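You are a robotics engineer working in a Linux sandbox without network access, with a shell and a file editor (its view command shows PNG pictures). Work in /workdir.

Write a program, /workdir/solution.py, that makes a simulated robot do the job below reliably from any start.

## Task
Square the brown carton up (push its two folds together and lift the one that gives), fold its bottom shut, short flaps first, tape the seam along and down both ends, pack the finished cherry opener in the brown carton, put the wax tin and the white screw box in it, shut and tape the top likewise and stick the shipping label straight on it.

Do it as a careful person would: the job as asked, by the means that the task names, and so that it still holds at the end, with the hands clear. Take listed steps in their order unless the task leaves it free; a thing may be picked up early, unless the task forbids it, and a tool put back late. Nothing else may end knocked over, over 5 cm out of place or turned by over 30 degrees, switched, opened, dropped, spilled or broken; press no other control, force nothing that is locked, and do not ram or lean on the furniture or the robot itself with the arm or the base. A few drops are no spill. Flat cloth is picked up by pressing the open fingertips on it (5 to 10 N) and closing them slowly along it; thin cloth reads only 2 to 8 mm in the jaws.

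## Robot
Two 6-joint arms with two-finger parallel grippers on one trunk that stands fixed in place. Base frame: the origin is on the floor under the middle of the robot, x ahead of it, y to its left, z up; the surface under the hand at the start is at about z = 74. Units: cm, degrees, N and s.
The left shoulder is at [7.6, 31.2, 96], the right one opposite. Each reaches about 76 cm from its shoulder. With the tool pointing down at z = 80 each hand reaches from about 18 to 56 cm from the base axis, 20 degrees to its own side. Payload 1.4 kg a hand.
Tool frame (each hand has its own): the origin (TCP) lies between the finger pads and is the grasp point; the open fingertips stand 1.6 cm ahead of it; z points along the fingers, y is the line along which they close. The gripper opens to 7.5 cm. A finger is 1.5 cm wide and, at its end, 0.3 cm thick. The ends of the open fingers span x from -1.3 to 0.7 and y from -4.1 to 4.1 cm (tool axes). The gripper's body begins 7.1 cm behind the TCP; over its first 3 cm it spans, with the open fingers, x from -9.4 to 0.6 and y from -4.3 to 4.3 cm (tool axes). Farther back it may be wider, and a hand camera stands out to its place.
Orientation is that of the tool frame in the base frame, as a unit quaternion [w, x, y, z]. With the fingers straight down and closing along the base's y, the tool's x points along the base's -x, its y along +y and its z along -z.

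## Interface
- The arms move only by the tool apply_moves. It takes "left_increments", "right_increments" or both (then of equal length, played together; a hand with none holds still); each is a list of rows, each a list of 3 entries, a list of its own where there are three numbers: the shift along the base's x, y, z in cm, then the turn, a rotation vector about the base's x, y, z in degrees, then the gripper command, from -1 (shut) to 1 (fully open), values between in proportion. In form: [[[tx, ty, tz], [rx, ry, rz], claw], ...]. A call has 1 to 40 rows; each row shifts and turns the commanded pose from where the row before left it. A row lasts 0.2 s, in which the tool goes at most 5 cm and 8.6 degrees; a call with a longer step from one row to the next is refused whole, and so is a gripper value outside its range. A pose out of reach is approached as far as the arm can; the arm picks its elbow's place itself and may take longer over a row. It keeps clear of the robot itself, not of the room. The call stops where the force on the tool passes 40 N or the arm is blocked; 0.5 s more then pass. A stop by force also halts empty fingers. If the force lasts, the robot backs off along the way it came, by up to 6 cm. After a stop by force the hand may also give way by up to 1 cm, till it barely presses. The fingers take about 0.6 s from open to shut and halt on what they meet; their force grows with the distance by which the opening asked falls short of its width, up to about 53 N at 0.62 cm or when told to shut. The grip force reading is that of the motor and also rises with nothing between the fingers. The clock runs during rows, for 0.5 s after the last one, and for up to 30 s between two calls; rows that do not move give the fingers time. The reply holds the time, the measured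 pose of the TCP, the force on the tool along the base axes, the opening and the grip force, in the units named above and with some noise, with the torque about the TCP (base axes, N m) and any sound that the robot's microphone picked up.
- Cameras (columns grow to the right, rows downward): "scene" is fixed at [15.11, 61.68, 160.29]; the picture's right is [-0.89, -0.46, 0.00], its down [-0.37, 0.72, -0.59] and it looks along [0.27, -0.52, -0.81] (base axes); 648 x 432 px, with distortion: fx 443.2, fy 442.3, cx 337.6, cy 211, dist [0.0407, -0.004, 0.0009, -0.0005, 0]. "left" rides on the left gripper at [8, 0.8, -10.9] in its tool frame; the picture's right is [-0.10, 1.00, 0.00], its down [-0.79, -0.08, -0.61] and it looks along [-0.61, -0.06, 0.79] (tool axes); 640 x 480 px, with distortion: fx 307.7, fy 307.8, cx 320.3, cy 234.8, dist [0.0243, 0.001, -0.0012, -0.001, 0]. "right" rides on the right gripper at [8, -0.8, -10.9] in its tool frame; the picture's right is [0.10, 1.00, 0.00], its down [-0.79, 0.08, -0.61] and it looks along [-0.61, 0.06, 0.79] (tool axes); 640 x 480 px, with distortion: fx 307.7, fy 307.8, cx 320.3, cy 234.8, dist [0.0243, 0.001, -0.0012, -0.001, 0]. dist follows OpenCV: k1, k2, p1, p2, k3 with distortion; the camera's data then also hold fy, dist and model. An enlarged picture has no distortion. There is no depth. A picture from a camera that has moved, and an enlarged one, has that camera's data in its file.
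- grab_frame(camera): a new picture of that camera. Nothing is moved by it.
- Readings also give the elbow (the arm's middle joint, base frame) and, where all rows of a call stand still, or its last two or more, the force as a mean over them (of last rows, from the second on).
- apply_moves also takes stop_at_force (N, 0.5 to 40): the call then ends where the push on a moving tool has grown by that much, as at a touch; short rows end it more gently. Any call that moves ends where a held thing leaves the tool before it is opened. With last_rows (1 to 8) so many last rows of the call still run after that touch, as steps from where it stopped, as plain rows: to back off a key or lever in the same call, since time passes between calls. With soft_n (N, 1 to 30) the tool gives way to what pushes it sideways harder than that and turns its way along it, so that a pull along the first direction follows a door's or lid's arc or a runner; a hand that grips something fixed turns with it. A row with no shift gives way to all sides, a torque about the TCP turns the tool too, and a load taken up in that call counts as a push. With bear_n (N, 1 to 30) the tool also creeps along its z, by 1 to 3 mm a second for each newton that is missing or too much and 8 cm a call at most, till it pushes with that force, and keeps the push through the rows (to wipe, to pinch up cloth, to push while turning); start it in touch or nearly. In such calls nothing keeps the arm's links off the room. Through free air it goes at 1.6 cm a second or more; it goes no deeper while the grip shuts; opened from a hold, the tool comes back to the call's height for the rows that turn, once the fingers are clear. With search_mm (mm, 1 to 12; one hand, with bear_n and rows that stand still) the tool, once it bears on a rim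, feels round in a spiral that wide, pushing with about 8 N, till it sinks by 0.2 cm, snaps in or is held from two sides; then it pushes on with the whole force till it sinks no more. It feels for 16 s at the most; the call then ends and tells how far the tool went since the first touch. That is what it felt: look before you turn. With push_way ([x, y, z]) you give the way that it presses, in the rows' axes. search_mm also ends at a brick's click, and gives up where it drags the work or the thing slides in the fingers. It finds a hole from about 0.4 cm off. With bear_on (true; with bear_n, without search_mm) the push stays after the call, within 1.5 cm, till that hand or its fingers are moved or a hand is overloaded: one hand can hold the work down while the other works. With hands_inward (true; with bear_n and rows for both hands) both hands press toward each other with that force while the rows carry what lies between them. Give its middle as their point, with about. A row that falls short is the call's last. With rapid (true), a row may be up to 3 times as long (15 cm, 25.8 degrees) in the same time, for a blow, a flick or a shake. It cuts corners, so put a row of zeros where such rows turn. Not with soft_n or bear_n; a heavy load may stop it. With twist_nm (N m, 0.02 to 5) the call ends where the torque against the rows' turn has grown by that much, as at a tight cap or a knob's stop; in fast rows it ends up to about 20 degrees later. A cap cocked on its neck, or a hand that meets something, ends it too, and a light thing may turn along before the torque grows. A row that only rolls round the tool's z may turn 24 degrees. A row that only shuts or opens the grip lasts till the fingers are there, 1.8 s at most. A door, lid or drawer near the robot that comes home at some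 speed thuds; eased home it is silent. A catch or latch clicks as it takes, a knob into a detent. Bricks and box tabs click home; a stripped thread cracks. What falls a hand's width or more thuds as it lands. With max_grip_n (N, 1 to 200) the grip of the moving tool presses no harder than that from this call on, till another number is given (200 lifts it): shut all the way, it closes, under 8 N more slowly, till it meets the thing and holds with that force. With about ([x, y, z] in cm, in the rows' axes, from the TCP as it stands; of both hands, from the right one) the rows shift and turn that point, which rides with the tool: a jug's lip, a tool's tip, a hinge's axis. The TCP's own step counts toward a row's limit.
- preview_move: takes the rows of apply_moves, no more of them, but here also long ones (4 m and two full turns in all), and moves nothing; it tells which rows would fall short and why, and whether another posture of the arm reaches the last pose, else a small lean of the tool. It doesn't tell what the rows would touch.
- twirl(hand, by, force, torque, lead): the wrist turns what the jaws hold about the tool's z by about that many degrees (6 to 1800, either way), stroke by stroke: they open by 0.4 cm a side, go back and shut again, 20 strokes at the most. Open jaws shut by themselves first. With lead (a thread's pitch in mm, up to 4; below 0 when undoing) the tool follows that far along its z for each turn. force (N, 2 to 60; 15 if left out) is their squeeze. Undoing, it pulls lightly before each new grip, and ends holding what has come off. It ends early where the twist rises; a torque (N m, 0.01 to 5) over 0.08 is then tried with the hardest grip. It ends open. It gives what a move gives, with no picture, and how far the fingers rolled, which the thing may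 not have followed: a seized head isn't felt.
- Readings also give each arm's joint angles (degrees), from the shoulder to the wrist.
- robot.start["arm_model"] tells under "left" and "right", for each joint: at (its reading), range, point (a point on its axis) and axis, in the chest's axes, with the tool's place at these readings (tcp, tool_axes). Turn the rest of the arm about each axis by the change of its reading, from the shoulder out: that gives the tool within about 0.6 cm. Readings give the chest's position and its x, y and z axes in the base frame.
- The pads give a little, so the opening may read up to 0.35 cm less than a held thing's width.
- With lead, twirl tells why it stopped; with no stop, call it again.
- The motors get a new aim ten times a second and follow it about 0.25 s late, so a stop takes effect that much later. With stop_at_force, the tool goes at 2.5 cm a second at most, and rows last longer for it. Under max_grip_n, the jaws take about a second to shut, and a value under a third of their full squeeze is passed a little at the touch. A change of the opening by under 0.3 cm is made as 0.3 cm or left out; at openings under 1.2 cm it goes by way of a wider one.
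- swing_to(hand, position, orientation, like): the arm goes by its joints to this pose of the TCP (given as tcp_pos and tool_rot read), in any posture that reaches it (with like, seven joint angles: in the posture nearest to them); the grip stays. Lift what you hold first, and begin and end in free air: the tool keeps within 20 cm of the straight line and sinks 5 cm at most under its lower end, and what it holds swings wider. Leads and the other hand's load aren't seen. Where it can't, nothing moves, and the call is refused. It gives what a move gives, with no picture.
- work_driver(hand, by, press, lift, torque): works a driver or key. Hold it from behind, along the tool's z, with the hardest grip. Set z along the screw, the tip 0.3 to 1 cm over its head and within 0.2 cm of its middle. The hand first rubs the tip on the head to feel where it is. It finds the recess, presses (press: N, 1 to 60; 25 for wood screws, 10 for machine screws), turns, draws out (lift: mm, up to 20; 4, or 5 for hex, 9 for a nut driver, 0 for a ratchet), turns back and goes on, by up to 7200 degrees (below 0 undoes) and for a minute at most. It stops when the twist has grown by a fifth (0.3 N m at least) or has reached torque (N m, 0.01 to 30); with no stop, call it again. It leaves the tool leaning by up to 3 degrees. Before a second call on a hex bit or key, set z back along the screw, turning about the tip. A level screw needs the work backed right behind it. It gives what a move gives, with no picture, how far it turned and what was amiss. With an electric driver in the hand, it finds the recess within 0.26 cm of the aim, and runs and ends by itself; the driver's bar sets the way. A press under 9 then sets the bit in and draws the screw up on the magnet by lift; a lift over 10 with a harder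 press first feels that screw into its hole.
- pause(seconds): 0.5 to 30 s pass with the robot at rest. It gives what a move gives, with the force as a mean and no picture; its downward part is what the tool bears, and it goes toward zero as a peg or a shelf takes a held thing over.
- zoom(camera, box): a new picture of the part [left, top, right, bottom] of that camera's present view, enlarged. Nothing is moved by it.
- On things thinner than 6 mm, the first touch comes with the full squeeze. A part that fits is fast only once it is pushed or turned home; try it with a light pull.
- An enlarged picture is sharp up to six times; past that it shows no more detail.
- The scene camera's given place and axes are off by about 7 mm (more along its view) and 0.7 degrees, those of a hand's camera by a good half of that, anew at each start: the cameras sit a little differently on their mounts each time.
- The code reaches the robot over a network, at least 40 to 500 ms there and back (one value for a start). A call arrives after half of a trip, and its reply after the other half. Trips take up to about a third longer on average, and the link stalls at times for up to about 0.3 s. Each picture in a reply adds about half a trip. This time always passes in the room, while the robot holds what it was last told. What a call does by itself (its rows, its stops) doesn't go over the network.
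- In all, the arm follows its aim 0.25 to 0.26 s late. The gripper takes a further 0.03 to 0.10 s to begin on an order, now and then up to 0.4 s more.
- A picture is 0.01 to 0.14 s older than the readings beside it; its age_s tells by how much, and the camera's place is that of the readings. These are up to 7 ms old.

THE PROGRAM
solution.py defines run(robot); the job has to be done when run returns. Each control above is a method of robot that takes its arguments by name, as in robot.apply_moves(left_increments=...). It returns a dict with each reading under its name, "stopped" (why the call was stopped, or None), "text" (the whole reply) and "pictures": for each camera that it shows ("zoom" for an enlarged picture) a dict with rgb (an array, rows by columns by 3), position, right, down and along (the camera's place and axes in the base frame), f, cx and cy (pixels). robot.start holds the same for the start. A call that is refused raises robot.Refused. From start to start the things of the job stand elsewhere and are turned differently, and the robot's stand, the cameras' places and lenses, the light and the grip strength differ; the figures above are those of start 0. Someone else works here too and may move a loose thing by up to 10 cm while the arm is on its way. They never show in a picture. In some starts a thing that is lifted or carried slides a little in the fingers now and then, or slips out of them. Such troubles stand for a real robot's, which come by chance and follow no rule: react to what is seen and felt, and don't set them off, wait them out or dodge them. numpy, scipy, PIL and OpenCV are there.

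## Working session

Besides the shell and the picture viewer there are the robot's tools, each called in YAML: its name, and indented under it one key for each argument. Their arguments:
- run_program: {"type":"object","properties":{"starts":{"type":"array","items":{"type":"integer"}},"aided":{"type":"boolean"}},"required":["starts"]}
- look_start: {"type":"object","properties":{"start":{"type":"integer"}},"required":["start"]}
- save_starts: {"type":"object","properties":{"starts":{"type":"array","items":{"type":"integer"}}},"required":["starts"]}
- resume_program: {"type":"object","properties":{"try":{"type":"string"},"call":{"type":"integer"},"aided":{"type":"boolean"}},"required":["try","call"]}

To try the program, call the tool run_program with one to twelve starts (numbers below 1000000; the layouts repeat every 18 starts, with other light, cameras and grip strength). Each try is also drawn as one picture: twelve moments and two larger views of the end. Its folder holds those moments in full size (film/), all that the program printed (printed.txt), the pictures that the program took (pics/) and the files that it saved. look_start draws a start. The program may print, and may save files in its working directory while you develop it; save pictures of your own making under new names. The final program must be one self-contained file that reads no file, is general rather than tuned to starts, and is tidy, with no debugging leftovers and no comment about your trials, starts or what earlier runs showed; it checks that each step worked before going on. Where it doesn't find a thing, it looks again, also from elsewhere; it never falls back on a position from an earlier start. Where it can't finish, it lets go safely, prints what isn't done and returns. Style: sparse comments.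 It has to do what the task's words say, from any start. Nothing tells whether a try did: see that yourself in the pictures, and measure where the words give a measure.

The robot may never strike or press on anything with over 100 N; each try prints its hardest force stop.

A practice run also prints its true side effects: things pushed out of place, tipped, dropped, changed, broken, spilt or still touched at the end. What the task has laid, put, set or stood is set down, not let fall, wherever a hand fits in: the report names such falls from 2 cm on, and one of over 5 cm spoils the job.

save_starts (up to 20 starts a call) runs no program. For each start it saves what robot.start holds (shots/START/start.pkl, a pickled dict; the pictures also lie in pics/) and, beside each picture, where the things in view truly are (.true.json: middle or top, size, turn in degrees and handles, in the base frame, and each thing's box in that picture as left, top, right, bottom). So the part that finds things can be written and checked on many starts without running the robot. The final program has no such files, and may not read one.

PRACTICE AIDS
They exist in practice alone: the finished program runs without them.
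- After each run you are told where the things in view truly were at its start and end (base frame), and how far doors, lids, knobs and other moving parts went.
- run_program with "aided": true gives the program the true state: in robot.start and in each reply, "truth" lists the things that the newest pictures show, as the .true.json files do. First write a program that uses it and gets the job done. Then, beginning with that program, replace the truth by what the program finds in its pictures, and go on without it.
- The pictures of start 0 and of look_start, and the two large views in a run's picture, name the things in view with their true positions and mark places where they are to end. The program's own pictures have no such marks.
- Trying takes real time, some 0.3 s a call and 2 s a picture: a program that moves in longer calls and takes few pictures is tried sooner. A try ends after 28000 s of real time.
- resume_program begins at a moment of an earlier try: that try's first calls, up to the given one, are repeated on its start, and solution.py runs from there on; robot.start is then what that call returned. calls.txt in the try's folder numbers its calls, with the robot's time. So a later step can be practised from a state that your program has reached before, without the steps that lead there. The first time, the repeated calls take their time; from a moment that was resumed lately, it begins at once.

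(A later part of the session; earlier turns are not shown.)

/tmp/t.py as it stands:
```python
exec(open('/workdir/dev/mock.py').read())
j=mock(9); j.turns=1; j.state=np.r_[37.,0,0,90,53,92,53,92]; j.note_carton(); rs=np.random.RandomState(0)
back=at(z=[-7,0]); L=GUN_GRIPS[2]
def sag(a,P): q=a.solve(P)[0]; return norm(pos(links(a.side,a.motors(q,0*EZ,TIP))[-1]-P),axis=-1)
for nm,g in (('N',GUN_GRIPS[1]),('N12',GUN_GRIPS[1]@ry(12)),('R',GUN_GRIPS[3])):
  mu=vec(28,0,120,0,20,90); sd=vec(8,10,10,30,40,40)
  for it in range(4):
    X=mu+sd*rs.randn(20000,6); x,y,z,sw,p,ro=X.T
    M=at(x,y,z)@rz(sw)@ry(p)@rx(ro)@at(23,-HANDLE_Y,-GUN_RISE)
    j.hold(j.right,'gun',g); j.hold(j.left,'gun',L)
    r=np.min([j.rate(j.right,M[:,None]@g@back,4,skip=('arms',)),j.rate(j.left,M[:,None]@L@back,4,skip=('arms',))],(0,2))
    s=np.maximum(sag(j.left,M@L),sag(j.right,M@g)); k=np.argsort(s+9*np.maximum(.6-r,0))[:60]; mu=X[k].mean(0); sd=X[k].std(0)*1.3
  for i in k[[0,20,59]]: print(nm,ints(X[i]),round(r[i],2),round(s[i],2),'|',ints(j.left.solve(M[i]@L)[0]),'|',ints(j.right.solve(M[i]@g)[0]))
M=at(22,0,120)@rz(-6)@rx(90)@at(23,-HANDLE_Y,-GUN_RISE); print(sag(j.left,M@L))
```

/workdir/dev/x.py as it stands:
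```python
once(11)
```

```bash
cd /workdir && cat src/80_pack.py src/85_label.py src/90_job.py; cat dev/hooks.py; cat dev/probes.py
```

```text
# ---------------------------------------------------------------- packing

FLOOR = 2 * BOARD
RESTS = at([2.1, 8.1, -8.7], 0, 1.9)  # flat places on the opener, clear of where the short flaps swing
BETWEEN_NUTS = 5.6  # the opening that fits between the opener's bracket and its thumb nuts
FAR_OUT = 62
HEIGHTS = vec(26, 22, 19, 16, 12, 8, 4, 1.5)


def grips_on(name):
    """Grips in a thing's frame, with the hand leaning toward its camera, and what each costs."""
    if name == "opener":
        spin, tilt = grid((0, 180), (0, -12, -24))
        return at(-3.5, 0, 3.6) @ rz(spin) @ ry(180 - tilt), np.abs(tilt) ** 0.5 / 5
    spin, askew, tilt, short = grid(np.arange(0, 360, 90), np.arange(-42, 43, 7), (0, 10, 20, 30, 40, 48, 54), (0, 1, 2))
    cost = (tilt / 80) ** 2 + (short * 2 if name == "tin" else short / 4 + (askew / 35) ** 2 + spin % 180 / 600)
    return at(z=1.8 + 0.5 * ramp(tilt, 45, 54)) @ rz(spin + askew) @ at(-short) @ ry(180 - tilt), cost


class Packing(Tape):
    """Lowers the opener to the carton's floor, and sets the small things on it."""

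    def way_in(self, arm, name, grip):
        """The best way from above the flaps down to a free place, and its rating. High up, the hand leans toward its shoulder."""
        spots, askew = [FLOOR * EZ], vec(0)
        if name != "opener":
            spots, askew = pos(self.packed["opener"] @ RESTS), vec(0, -10, 10)
        if "tin" in self.packed:
            tin = pos(self.packed["tin"])
            spots = [p for p in spots if norm(p - tin) > 5.3] + [tin + TIN_HIGH * EZ] * int(abs(tin[1]) < 5.5)
        places = on_table(self.state) @ np.concatenate([at(*p) @ rz(askew - 90 * arm.side - yaw(grip)) for p in spots])
        how = dict(room=1, skip=("arms", name), touch=("top",))
        cost = np.repeat(np.abs(spots) @ (0, 0.07, 0.4), len(askew))
        below, k = self.best(arm, at(z=HEIGHTS[-2:]) @ places[:, None] @ grip, cost, **how)
        pitch, slant, level = (a[:, None] for a in grid(np.arange(0, 25, 6), np.arange(0, 31, 6), (2, 6, 10)))
        share, middle = ramp(HEIGHTS, level, HEIGHTS[0]), at(*pos(places[k]))
        ways = at(0, 0.5 * arm.side * (HEIGHTS > 10), HEIGHTS) @ middle @ rx(-arm.side * slant * share) @ ry(-pitch * share) @ inv(middle) @ places[k] @ grip
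        above, k = self.best(arm, ways[:, :-2], (pitch + slant)[:, 0] / 300, **how)
        return above if name == "opener" else min(above, below + 0.5), ways[k]

    def plan_packing(self, name):
        """How well a thing can be packed from where it lies, by which hand, and what each grip then costs."""
        grips, cost = grips_on(name)
        kinds = np.round(grips[:, 2, 2] + (grips[:, 1, 1] if name == "opener" else 0), 3)
        plans = []
        for arm in self.arms:
            inward = np.zeros(len(grips))
            for kind in set(kinds):
                grip = grips[kinds == kind][cost[kinds == kind].argmin()]
                arm.load = Load(name, inv(grip), *HEFTS[name][2:])
                inward[kinds == kind] = self.way_in(arm, name, grip)[0]
                arm.load = None
            total = cost + np.clip(0.6 - inward, 0, 1)
            plans.append(((self.rate_grips(arm, name, self.place[name] @ grips) - total).max(), arm, total))
        return max(plans, key=lambda plan: plan[0])

    def draw_near(self, arm, name):
        """Drag a small thing that lies too far out for the jaws, by the fingertips on its top."""
        (s, c), pull = sincos(np.arange(-40, 41, 10)[:, None]), vec(0, 0, 4, 8, 8)
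        tracks = at(-c * pull, s * pull) @ self.place[name]
        track = tracks[np.argmax(self.gap(apply(tracks, corners(KINDS[name].bulk)), (name,)).clip(max=5).sum(1) + 4 * c[:, 0])]
        askew, tilt, roll, aside = grid(np.arange(-42, 43, 7), np.arange(40, 71, 5), np.arange(-100, 101, 20), (-1, 0, 1))
        hands = at(-0.7, aside, TIN_HIGH + 0.3) @ rz(askew) @ ry(180 - tilt) @ rz(roll) @ BY_TIP
        ways = at(z=[3, 0, 0, 0, 3]) @ at(*pos(track).T) @ hands[:, None]
        way = ways[self.choose(arm, ways, np.abs(aside) / 4, width=0, skip=("arms",), touch=(name,), room=1.5)]
        self.travel(arm, way, 0)
        self.settle(arm)
        self.move(arm.way(way, np.outer([0, 4, 4, 4, 0], -EZ)), step=0.7)
        self.find(name, arm)

    def take_up(self, name):
        """Pick a thing up for packing; one that lies awkwardly is first set down in a handier place."""
        spot, grips = pos(self.find(name, self.left)), grips_on(name)[0]
        if min(distance(spot, solid) for solid in self.room["carton"]) < 11 and self.plan_packing(name)[0] < -0.5:
            self.see_carton()
            self.slide_carton(self.best_spot(self.state[:2] + 5 * unit(self.state[:2] - spot[:2]), self.turns), 1)
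        for tries in range(3):
            merit, arm, cost = self.plan_packing(name)
            if self.place[name][0, 3] > FAR_OUT and self.rate_grips(arm, name, self.place[name] @ grips).max() < -1:
                self.draw_near(arm, name)
                merit, arm, cost = self.plan_packing(name)
            self.pick(arm, name, grips, cost, BETWEEN_NUTS if name == "opener" else OPEN)
            if merit > 0.25 or tries == 2:
                return arm
            x, y, spin = grid(np.arange(-15, 13, 3), np.arange(-12, 13, 3), (0, -25, 25))
            places, good = at(x, y) @ self.place[name] @ rz(spin), np.argsort(cost)[:60]
            merits = (self.rate_grips(arm, name, places[:, None] @ grips[good]) - cost[good]).max(1)
            tight = np.maximum(3 - self.gap(apply(places, corners(KINDS[name].bulk)), ()), 0)
            self.put(arm, places, tight + norm(vec(x, y, spin / 5), axis=1) / 80 - merits)

    def pack(self, name):
        arm = next((arm for arm in self.arms if arm.load), None)
        if not arm:
            if name not in self.room and self.see_inside(name):
                return
            if name == "opener":
                self.see_carton()
                self.centre_carton()
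            arm = self.take_up(name)
        self.lower_in(arm, name)
        if not self.see_inside(name):
            raise Trouble(f"the {name} is not in the carton")

    def lower_in(self, arm, name):
        self.see_carton()
        if name == "opener":
            self.see_load(arm, [self.snap(arm)])
        rating, way = self.way_in(arm, name, inv(arm.load.pose))
        if rating < -0.7:
            raise Trouble(f"the {name} does not go in as it is held")
        self.travel(arm, way)
        for poses in np.split(way, [2, 4]):
            self.settle(arm)
            self.move(arm.way(poses), step=1)
            if (arm.pose - arm.goal)[2, 3] > 1.2:
                self.move(arm.way(way[way[:, 2, 3] > arm.goal[2, 3]][::-1]))
                raise Trouble(f"the {name} caught on the carton")
        self.settle(arm)
        self.shift(arm, -HEIGHTS[-1] * EZ, step=1)
        self.let_go(arm, min(arm.opening + 2, OPEN))
        del self.room[name]
        self.move(arm.way(way[::-1]))

    def see_inside(self, name):
        """Whether a patch of the thing's colour shows in the carton; its place there is noted."""
        floor, spots = on_table(self.state), vec(*np.meshgrid(np.arange(-7.5, 8, 0.5), np.arange(-14, 14.5, 0.5)), FLOOR + 3)
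        colour, views = {"opener": cherry, "tin": lemon_or_glare, "box": white_or_blue}[name], []
        free = name == "opener" or distance(spots, placed(self.packed["opener"], [BRACKET])[0]) > 0.3
        for arm in self.arms:
            views.append(self.look(arm, apply(floor, spots[::56, ::30].reshape(-1, 3)), (30, 42), EZ, 14, ("carton",)))
            share = cv2.blur(shown(views, colour, apply(floor, spots))[0] * free, (7, 7), borderType=cv2.BORDER_CONSTANT)
            if share.max() > 0.6:
                lengthwise = at(z=FLOOR) @ rz(90 * np.sign(yaw(self.place[name])))
                self.packed[name] = lengthwise if name == "opener" else at(*spots[share > share.max() - 0.1].mean(0) - 1.1 * EZ)
                self.note_carton()
                return True
        return False


# ---------------------------------------------------------------- labelling

PINCHED, DROOP = -4.1, 12
LABEL_SPOT = at(WIDE / 4 + 0.1, 0, BOARD / 2 - LABEL_RISE) @ rz(90)


def label_grips(aside, askew, roll, pitch=0, droop=DROOP):
    return at(PINCHED, aside, LABEL_RISE) @ ry(-droop) @ rz(askew) @ ry(90 + pitch) @ rz(roll) @ BY_TIP


class Labelling(Packing):
    """The right hand pinches the label where it stands out of its feeder and lays it on; the left presses it down."""

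    def label_ways(self, grips):
        """For each grip and slope, the way that sets the free edge on the carton and lowers the pinched end; and the slopes' costs."""
        slopes = np.arange(24, 70, 6)[:, None]
        now = slopes + (10 - slopes) * vec(0, 0, 0, 0.5, 1)
        bent = at(5.7, 0, LABEL_RISE + vec(5, 1.5, 0, 0, 0)) @ ry(now) @ at(PINCHED - 5.7) @ ry(slopes - now) @ at(-PINCHED, 0, -LABEL_RISE)
        return self.mouth @ LABEL_SPOT @ bent @ grips[..., None, None, :, :], slopes[:, 0] / 60

    def take_label(self, arm):
        place = self.find("label", arm)
        self.room["feeder"] = placed(place, [FEEDER])
        pinch = grid((-2, 0, 2), np.arange(-80, 41, 10), (-90, 90))
        laying, cost = self.label_ways(label_grips(*pinch))
        merit = (merit_of(self.rate(arm, laying[:, :, ::4], 1, skip=("arms",), width=0, touch=("carton",)).min(2)) - cost).max(1)
        pitch = np.arange(5, 46, 5)[:, None]
        ways = place @ at([-4, 0]) @ label_grips(*pinch, pitch, 0).reshape(-1, 1, 4, 4)
        cost = np.abs(pinch[0]) / 10 + np.abs(pinch[1]) / 100 + (pitch / 45) ** 2 - merit
        k = self.choose(arm, ways, cost.ravel(), width=3, skip=("label", "arms"), touch=("feeder",), room=1.5)
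        self.travel(arm, ways[k], 3)
        self.settle(arm)
        self.move(arm.way(ways[k, 1]), step=0.7)
        self.grasp(arm, "label")
        self.hold(arm, "label", label_grips(*pinch)[k % len(merit)])
        self.move(arm.way(at(*along(place, vec([-1.5, -3], 0, [4, 11])).T) @ arm.goal), step=0.7)

    def presser_poses(self, ys, ups):
        return self.mouth @ at(LABEL_SPOT[0, 3], ys, ups) @ lean(self.left, 90, 30)

    def press_label(self, y):
        self.move(self.left.way(self.presser_poses(y, [2.5, 0.5, 0.3]), np.outer([0, 1, 8], -EZ)), step=0.8)

    def lay_label(self, arm):
        ways, cost = self.label_ways(inv(arm.load.pose))
        k = self.choose(arm, ways, cost, skip=("arms",), touch=("carton",), room=1)
        self.travel(arm, ways[k])
        self.settle(arm)
        self.see_load(arm, [self.look(self.left, corners(placed(arm.pose @ arm.load.pose, [LABEL])), (22, 30), vec(0, 0.5, 1), 20)])
        way = self.label_ways(inv(arm.load.pose))[0][k]
        self.travel(self.left, self.presser_poses(8, 4), 4)
        self.move(arm.way(way[:2], point=apply(arm.load.pose, vec(5.7, 0, LABEL_RISE))), step=1)
        self.settle(*self.arms, within=0.2)
        arm.load = None
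        self.move(arm.way(way[2:]), step=0.5)
        self.press_label(4.2)
        self.grip(arm, 1.5)
        back = -unit(arm.goal[:3, 2] * (1, 1, 0) + EY)
        self.move(arm.way(at(*vec(5 * back, 8 * back + 4 * EZ)) @ arm.goal), step=0.7)
        self.shift(self.left, 3 * EZ)

    def see_label(self):
        """Whether the label lies straight on the carton's top."""
        spot = self.mouth @ LABEL_SPOT
        view = self.look(self.right, corners(placed(spot, [LABEL])), (22, 32), skip=("carton",))
        x, match = fit([view], lambda x: {white: placed(spot @ at(*x[:2]) @ rz(x[2]), [LABEL])}, (0, 0, 0), (2, 2, 10), (40, 24, 12, 6, 4))
        return match > 0.5 and abs(x[2]) < 10

    def stick_label(self):
        self.see_carton()
        if "label" in self.room or not (self.right.load or self.see_label()):
            self.take_label(self.right)
        if self.right.load:
            self.lay_label(self.right)
        self.travel(self.left, self.presser_poses(4.2, 3.3), 4)
        for y in np.linspace(4.2, -4.6, 5):
            self.press_label(y)
            self.shift(self.left, 2.5 * EZ)
        self.rest(self.left)
        if not self.see_label():
            raise Trouble("the label is not straight on the carton")


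class Job(Labelling):
    @property
    def troubles(self):
        return Trouble, self.robot.Refused, ValueError, IndexError, cv2.error  # the last three: a picture showed nothing to fit

    def steps(self):
        return [("look round", self.look_round), ("square the carton up", self.square_up),
                ("turn its bottom up", lambda: self.turn_carton(1)),
                ("fold the bottom's short flaps", self.fold_short_flaps),
                ("fold the bottom's long flaps", self.fold_long_flaps),
                ("tape the bottom", self.tape_seam), ("turn the carton upright", self.turn_upright),
                ("pack the opener", lambda: self.pack("opener")), ("put the tin in", lambda: self.pack("tin")),
                ("put the screw box in", lambda: self.pack("box")),
                ("fold the top's short flaps", self.fold_short_flaps),
                ("fold the top's long flaps", self.fold_long_flaps),
                ("tape the top", self.tape_seam), ("stick the label on", self.stick_label)]

    def work(self, first=0):
        steps = self.steps()
        for k in range(first, len(steps)):
            try:
                self.attempt(k, steps[k][1])
            except self.troubles as trouble:
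                print(f"Stopped: {trouble}. Not done: " + "; ".join(name for name, _ in steps[k:]) + ".")
                break
        self.clear_hands()

    def clear_hands(self):
        """Set down whatever is still held and draw both arms away."""
        for arm in self.arms:
            if arm.load:
                name = arm.load.name
                spots = at(*grid(*[np.arange(-12, 13, 3)] * 2))
                with suppress(*self.troubles):
                    if name == "gun":
                        self.bring_gun(ON_TABLE)
                    else:
                        self.put(arm, spots @ self.place[name], norm(pos(spots), axis=1) / 20)
        for arm in self.arms * 2:
            with suppress(*self.troubles):
                self.rest(arm)

    def attempt(self, k, step):
        for left in reversed(range(8)):
            try:
                return step()
            except self.troubles as trouble:
                self.back_off(trouble)
                if not left:
                    raise

    def back_off(self, trouble):
        """Stop pushing, free the empty hands, and draw each back where it is most in the clear."""
        for arm in self.arms:
            arm.relax()
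            if self.has_lost(arm) or arm.load and isinstance(trouble, Slipped) and arm.opening < 0.5:
                self.lose(arm)
            if not arm.load:
                arm.width = min(arm.opening + 2, OPEN)
        with suppress(*self.troubles):
            self.move(*[arm.way(arm.goal) for arm in self.arms], step=0.5)
        for arm in self.arms:
            ways = at(*(unit(self.random.randn(200, 1, 3) + EZ) * np.c_[[1, 2.5, 4]]).transpose(2, 0, 1)) @ arm.pose
            with suppress(*self.troubles):
                if self.rate(arm, arm.pose[None])[0] < 0.5:
                    self.move(arm.way(ways[self.rate(arm, ways, 4).sum(1).argmax()]), step=1)
                self.anchor(arm)


def run(robot):
    Job(robot).work()


# ======================= development hooks =======================
import pickle, io, time, base64, zlib, traceback, sys, os
cv2.setNumThreads(1)
np.set_printoptions(precision=1,suppress=True,linewidth=250)
class DEV: calls=0; resume=None; truth={}; job=None; log=None; t=0; stop=None; verbose=False; offline=False; start=None; t0=time.process_time()
def say(*a): print(' '.join(' '.join(str(round(float(x),2)) if isinstance(x,(float,np.floating)) else str(x) for x in a).split()).replace('[ ','['),flush=True)
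def freeze(job):
    G=globals()
    class P(pickle.Pickler):
        def persistent_id(s,o):
            if o is job.robot: return 'robot'
            n=getattr(o,'__name__',None) if callable(o) else None
            if n and G.get(n) is o: return n
    f=io.BytesIO(); P(f).dump(job); return f.getvalue()
def thaw(data,robot):
    class U(pickle.Unpickler):
        def persistent_load(s,n): return robot if n=='robot' else globals()[n]
    job=U(io.BytesIO(data)).load(); keep=Eyes.__init__; Eyes.__init__=lambda s,r: None
    job.__dict__={**Job(robot).__dict__,**job.__dict__}; Eyes.__init__=keep
    for a in job.arms: a.most_droop=getattr(a,'most_droop',MOST_DROOP)
    if job.gun_home is None: job.gun_home=HERE
    return job
class Proxy:
    def __init__(s,robot): s.r=robot; s.start=robot.start; s.Refused=robot.Refused; s.note('start',{},robot.start)
    def note(s,name,kw,rep):
        DEV.t=rep.get('t',DEV.t)
        if rep.get('truth') and rep.get('pictures'): DEV.truth.update({t['name']:dict(t,call=DEV.calls) for t in rep['truth']})
        if DEV.offline: return
        if DEV.log is None: DEV.log=open('rec.pkl','wb')
        r=dict(rep); r['pictures']={n:{k:v for k,v in p.items() if k!='rgb' or name=='start'} for n,p in (rep.get('pictures') or {}).items()}
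        pickle.dump((DEV.calls,name,r),DEV.log); DEV.log.flush()
    def __getattr__(s,name):
        f=getattr(s.r,name)
        def g(**kw):
            rep=f(**kw); DEV.calls+=1; s.note(name,kw,rep); return rep
        return g
_take=Motion.take
def take(self,reply):
    if 'sent' in reply:
        for a,s in zip(self.arms,reply['sent']): a.sent=s
    if not DEV.offline: pickle.dump((DEV.calls,'sent',[a.sent for a in self.arms]),DEV.log)
    h=reply.get('heard')
    if reply['stopped'] or (h and str(h)!='rip') or 'out of reach' in reply['text']:
        say(f'#{DEV.calls}',(reply['stopped'] or '')[:70],h or '','REACH' if 'out of reach' in reply['text'] else '','<'.join(f'{f.name}' for f in traceback.extract_stack()[-3:-7:-1]))
    _take(self,reply)
    if DEV.verbose: say(f'#{DEV.calls}',*[x for a in self.arms for x in (a.name[0],apply(a.pose,a.point),'e',apply(a.pose,a.point)-apply(a.goal,a.point),'F',a.felt().round(0),a.opening)],h or '')
Motion.take=take
_attempt=Job.attempt
def checkpoint(self,k):
    if not DEV.offline: pickle.dump((k,DEV.calls,freeze(self)),open(f'step{k:02d}.pkl','wb'))
def attempt(self,k,step):
    checkpoint(self,k)
    if DEV.stop is not None and k>=DEV.stop: say('halt at',k,f'#{DEV.calls} t{DEV.t:.0f} cpu{time.process_time()-DEV.t0:.0f}'); raise SystemExit
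    say(f'== {k} {self.steps()[k][0]} #{DEV.calls} t{DEV.t:.0f} cpu{time.process_time()-DEV.t0:.0f}')
    _attempt(self,k,step)
    if k==len(self.steps())-1: checkpoint(self,k+1); say(f'== end #{DEV.calls} t{DEV.t:.0f} cpu{time.process_time()-DEV.t0:.0f}')
Job.attempt=attempt
def run(robot):
    try:
        if DEV.resume:
            k,DEV.calls,data=DEV.resume; DEV.job=job=thaw(data,Proxy(robot))
        else: k=0; DEV.job=job=Job(Proxy(robot))
        if DEV.start: k=DEV.start(job,k)
        if k is not None: job.work(k)
    except SystemExit: pass
    except Exception: print(traceback.format_exc()[-1500:])
    if not DEV.offline: print(' '*2500)
def tr(n):
    t=DEV.truth.get(n); return t if t and t.get('call',0)>=DEV.calls-4 else None
def true_carton(job):
    c=tr('brown carton')
    if not c: return None
    now=lambda n:(tr('brown carton '+n) or {}).get('now',np.nan)
    f=tr('brown carton front top flap'); g=tr('brown carton front bottom flap')
    ax=-vec(*f['axis']) if f else vec(*g['axis']) if g else None
    y=np.degrees(np.arctan2(-ax[0],ax[1])) if ax is not None else c['yaw']+90
    sh=np.nanmean([now('left wall'),now('right wall'),180-now('back wall')]) if any(tr('brown carton '+w+' wall') for w in('left','right','back')) else 90
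    P=getattr(job,'G',HERE)@at(*c['centre'])@rz(y)@at(job.turns*8.38,-8.2*sincos(sh)[1])
    return np.r_[pos(P)[:2],yaw(P),sh,[now(f'{w} {"top" if job.sealed else "bottom"} flap') for w in('front','left','back','right')]],c['tilt'],c['centre'][2]
def wrap(cls,name):
    def deco(f):
        old=getattr(cls,name); setattr(cls,name,lambda s,*a,**k: f(lambda: old(s,*a,**k),s,*a,**k))
    return deco
def ints(a): return ' '.join('?' if x!=x else str(int(round(x))) for x in a)
@wrap(Job,'look_round')
def _(go,s):
    go(); c=DEV.truth.get('brown carton')
    if c: s.G=on_table(s.state)@inv(on_table((*c['centre'][:2],c['yaw']+90))@at(y=-8.2))
    say('found',s.state[:3],*[f'{n[:3]} {thing_error(s,n)}' for n in s.place if n!='table'])
TRUE={'leaflet':('leaflet',rz(90)@at(-9.65)),'gun':('blue tape gun',at(14.1,-5.1)),'opener':('finished cherry opener',rz(180)),'tin':('wax tin',HERE),'label':('shipping label',rz(90)),'box':('white screw box',HERE)}
def thing_error(s,n):
    t=DEV.truth.get(TRUE[n][0])
    if not t or not hasattr(s,'G'): return ints((*pos(s.place[n])[:2],yaw(s.place[n])))
    e=inv(s.G@on_table((*t['centre'][:2],t['yaw']))@TRUE[n][1])@s.place[n]
    return f'{e[0,3]:.1f},{e[1,3]:.1f},{0 if n=="tin" else (yaw(e)+90)%180-90:.0f}'
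DEV.fits=[]
@wrap(Job,'fit_carton')
def _(go,s,*a,**k): r=go(); DEV.fits.append(r); return r
@wrap(Job,'see_carton')
def _(go,s,*a,**k):
    DEV.fits.clear(); was=s.state.copy()
    try: return go()
    finally:
        t=true_carton(s)
        if DEV.fits: say(f' #{DEV.calls} see k{s.turns}',s.state[:3],ints(s.state[3:]),'d',(s.state-was)[:3],f'm{max(f[1] for f in DEV.fits):.2f}/{len(DEV.fits)}',*(('| e',(s.state-t[0])[:3],ints(t[0][3:]),'tilt',t[1]) if t else ()))
@wrap(Job,'confirm_carton')
def _(go,s):
    DEV.fits.clear()
    try: go()
    finally:
        for x,m in DEV.fits[-1:]:
            if m<.6 or norm((x-s.state)[:2])>.7: say(f' #{DEV.calls} confirm',(x-s.state)[:4],m)
def tracing(names,n=8,extra=None):
    old=Motion.send
    def send(s,commands,*lead,**o):
        if not any(f.name in names for f in traceback.extract_stack()) or sys._getframe(1).f_code.co_name=='travel': return old(s,commands,*lead,**o)
        for i in range(0,len(next(iter(commands.values()))),n):
            old(s,{a:P[i:i+n] for a,P in commands.items()},*lead,**o); s.robot.grab_frame(camera='scene'); t=true_carton(s)
            say(f'  #{DEV.calls}',*[x for a in commands for x in (a.name[0],apply(a.pose,a.point),ints(a.felt()))],'|',*((t[0][:3],ints(t[0][3:]),t[1]) if t else ()),extra(s) if extra else '')
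    Motion.send=send
@wrap(Job,'back_off')
def _(go,s,e):
    say(f' #{DEV.calls} !!',e,'<'.join(x.name for x in traceback.extract_tb(e.__traceback__)[:0:-1] if x.name not in('_','<lambda>','take','send'))); go()
def true_gun(s,arm):
    """true roller centre and the error of the believed one, in the mouth frame"""
    g=tr('blue tape gun')
    if not g or not arm.load or arm.load.name!='gun': return ''
    G=arm.pose@arm.load.pose; c=apply(s.G,vec(*g['centre'])); d=unit(c-apply(s.G,vec(*g['handles'][0])))
    R=turn(np.degrees(np.cross(along(G,unit(vec(9.34,1.7,0))),d)))@G
    t=apply(inv(s.mouth),c+along(R,vec(14.1,-5.1,0))); return f'roller {t} e {apply(inv(s.mouth)@G,GUN_RISE*EZ)-t}'
@wrap(Job,'see_load')
def _(go,s,arm,v):
    was=arm.load.pose; go(); d=arm.load.pose@inv(was); say(f' #{DEV.calls} load {arm.name[0]}',pos(d),rotvec(d),f'm{DEV.match:.2f}',true_gun(s,arm))
def fit(*a,old=fit,**k):
    r=old(*a,**k); DEV.match=r[1]; return r
DEV.rolls=False
@wrap(Job,'rips')
def _(go,s,*w):
    r=go(); a=w[0][0]; DEV.ripped+='R' if r else '.'
    if DEV.rolls: s.robot.grab_frame(camera='scene'); say(f'  #{DEV.calls}',r,'goal',apply(inv(s.mouth)@a.goal,a.point),true_gun(s,a),ints(a.felt()))
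    return r
@wrap(Job,'lay_strip')
def _(go,s,a):
    DEV.ripped=''
    try: go()
    finally: say(f' #{DEV.calls} strip',a.name,DEV.ripped)
@wrap(Job,'see_tape')
def _(go,s): go(); say(f' #{DEV.calls} tape',*[''.join('_' if b else 'T' for b in v) for v in s.bare.values()])
@wrap(Job,'locate')
def _(go,s,n,v,*a):
    r=go()
    if len(v)<5: say(f' #{DEV.calls} locate',n,r and thing_error(s,n))
    return r
def once(n=0):
    left=[n]
    @wrap(Job,'back_off')
    def _(go,s,e):
        go(); left[0]-=1
        if left[0]<0: raise SystemExit

def inside(s,n):
    s.robot.grab_frame(camera='scene'); t=DEV.truth.get(TRUE[n][0])
    return (f"{apply(inv(on_table(s.state))@s.G,vec(*t['centre']))} yaw {t['yaw']-s.state[2]:.0f} tilt {t['tilt']} age {DEV.calls-t['call']}" if t and hasattr(s,'G') else '')
@wrap(Job,'pick')
def _(go,s,a,n,*r):
    go(); g=inv(a.load.pose); say(f' #{DEV.calls} picked {n} {a.name[0]} t{np.degrees(np.arccos(-g[2,2])):.0f} y{yaw(g):.0f} w{a.opening}',ints(a.felt()),pos(a.pose-a.goal)); return g
@wrap(Job,'pack')
def _(go,s,n): go(); say(f' #{DEV.calls} packed',pos(s.packed[n]),round(yaw(s.packed[n])),inside(s,n) if DEV.truth else '')

@wrap(Job,'see_label')
def _(go,s):
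    r=go(); t=tr('shipping label'); c=DEV.truth.get('brown carton'); say(f' #{DEV.calls} label',r,f'm{DEV.match:.2f}',*((apply(inv(s.mouth)@s.G,vec(*t['centre'])),t['yaw']-c['yaw']-90,t['tilt']) if t else ())); return r
```

```bash
cd /workdir && cat dev/both dev/t.py dev/dg && ls runs | tail -5
```

```text
#!/bin/bash
cd /workdir; dev/py $1 0 1 2 3 4 5 6 7 8 > /tmp/o1 2>&1 & dev/py $1 9 10 11 12 13 14 15 16 17 > /tmp/o2 2>&1; wait; cat /tmp/o1 /tmp/o2
exec(open('/workdir/dev/mock.py').read())
def inside_(s,n):
    if not getattr(s,'dropped',None)==n: return False
    P=inv(on_table(s.state))@s.place[n]; s.packed[n]=at(z=FLOOR)@rz(90*np.sign(yaw(s.place[n]))) if n=='opener' else at(*pos(P)[:2],FLOOR+1.9); s.note_carton(); return True
Job.see_inside=inside_
@wrap(Job,'lower_in')
def _(go,s,a,n): go(); s.dropped=n
@wrap(Job,'see_tape')
def _(go,s):
    go()
    for a in s.arms: s.bare[a.name][:]=s.state[4]<75
def f(j):
    for a in j.arms: a.base=at(-.7); a.idle=True
    for k,(n,step) in enumerate(j.steps()):
        if k: step(); LOG.append(f'[{k}:{ints(j.state[:2])}]' if k in(1,2,4,5,6,7,12) else '')
WARN=.2;trial(f,KS)
#!/usr/bin/env python3
"""dg [run]: anomalies only"""
import sys,glob,re,os
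r=int(sys.argv[1]) if len(sys.argv)>1 else int(sorted(os.listdir('/workdir/runs'))[-1][:3])
for d in sorted(glob.glob(f'/workdir/runs/{r:03d}_*'),key=lambda d:int(re.findall(r'start(\d+)',d)[0])):
    print('---',d[14:]); step=''
    for l in open(d+'/printed.txt'):
        l=l.strip(); keep=True
        if not l: continue
        if l.startswith('==') and 'end' not in l[:7]: step=l.split()[1]; continue
        num=lambda p:[float(x) for x in re.search(p+r' \[([^\]]*)\]',l).group(1).split()] if re.search(p+r' \[([^\]]*)\]',l) else [0,0,0]
        if ' see k' in l:
            m,n=re.search(r' m([\d.]+)/(\d+)',l).groups(); d_,e=num(' d'),num(r'\| e'); keep=float(m)<.76 or max(map(abs,d_[:2]))>4.5 or abs(d_[2])>9 or max(map(abs,e[:2]))>1.3 or abs(e[2])>3
        elif ' confirm' in l: keep=False
        elif ' load ' in l: keep=float(re.search(r' m([\d.]+)',l).group(1))<.55 or max(map(abs,num(r'\]')))>8 or max(map(abs,num(' e')))>1.5
        elif ' strip ' in l: keep=l.split()[-1].count('.')>3
        elif ' tape ' in l: keep=l.count('_') not in(0,18)
        elif ' locate ' in l: keep='False' in l or (',' in l and max(abs(float(x)) for x in l.split()[-1].split(',')[:2])>1.3)
        elif ' picked ' in l: keep=False
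        elif ' packed ' in l: keep='tilt' in l and 'tilt 0' not in l
        elif l.startswith('found'): keep=any(abs(float(x))>2 for x in re.findall(r'(-?\d+\.\d),',l))
        elif re.match(r'#\d+ ((rip|snap),? )+send',l): keep=False
        elif '!! stopped' in l: l=re.sub(r'stopped in.*one ','',l)
        if keep: print(step,l[:170])
097_start118
098_start118
099_start118
100_start118
101_start118
```

```bash
cd /workdir && (dev/py dev/t.py 5 > /tmp/o1 2>&1 & dev/py dev/t.py 10 > /tmp/o2 2>&1; wait; cat /tmp/o1 /tmp/o2 | cut -c1-400) && rm -rf /tmp/src_102 && cp -r src /tmp/src_102 && python3 dev/build.py x.py
```

```text
5 [1:36 -1] [2:37 0]  [4:37 0] [5:41 4] [6:37 3] [7:37 0] put:l0.2(top@2) [12:42 2] | 1411s cpu44
10 [1:36 -10] [2:37 -4]  [4:37 -4] [5:34 -2] [6:40 -4] [7:37 -4] [12:42 0] | 1438s cpu50
2226 lines
```

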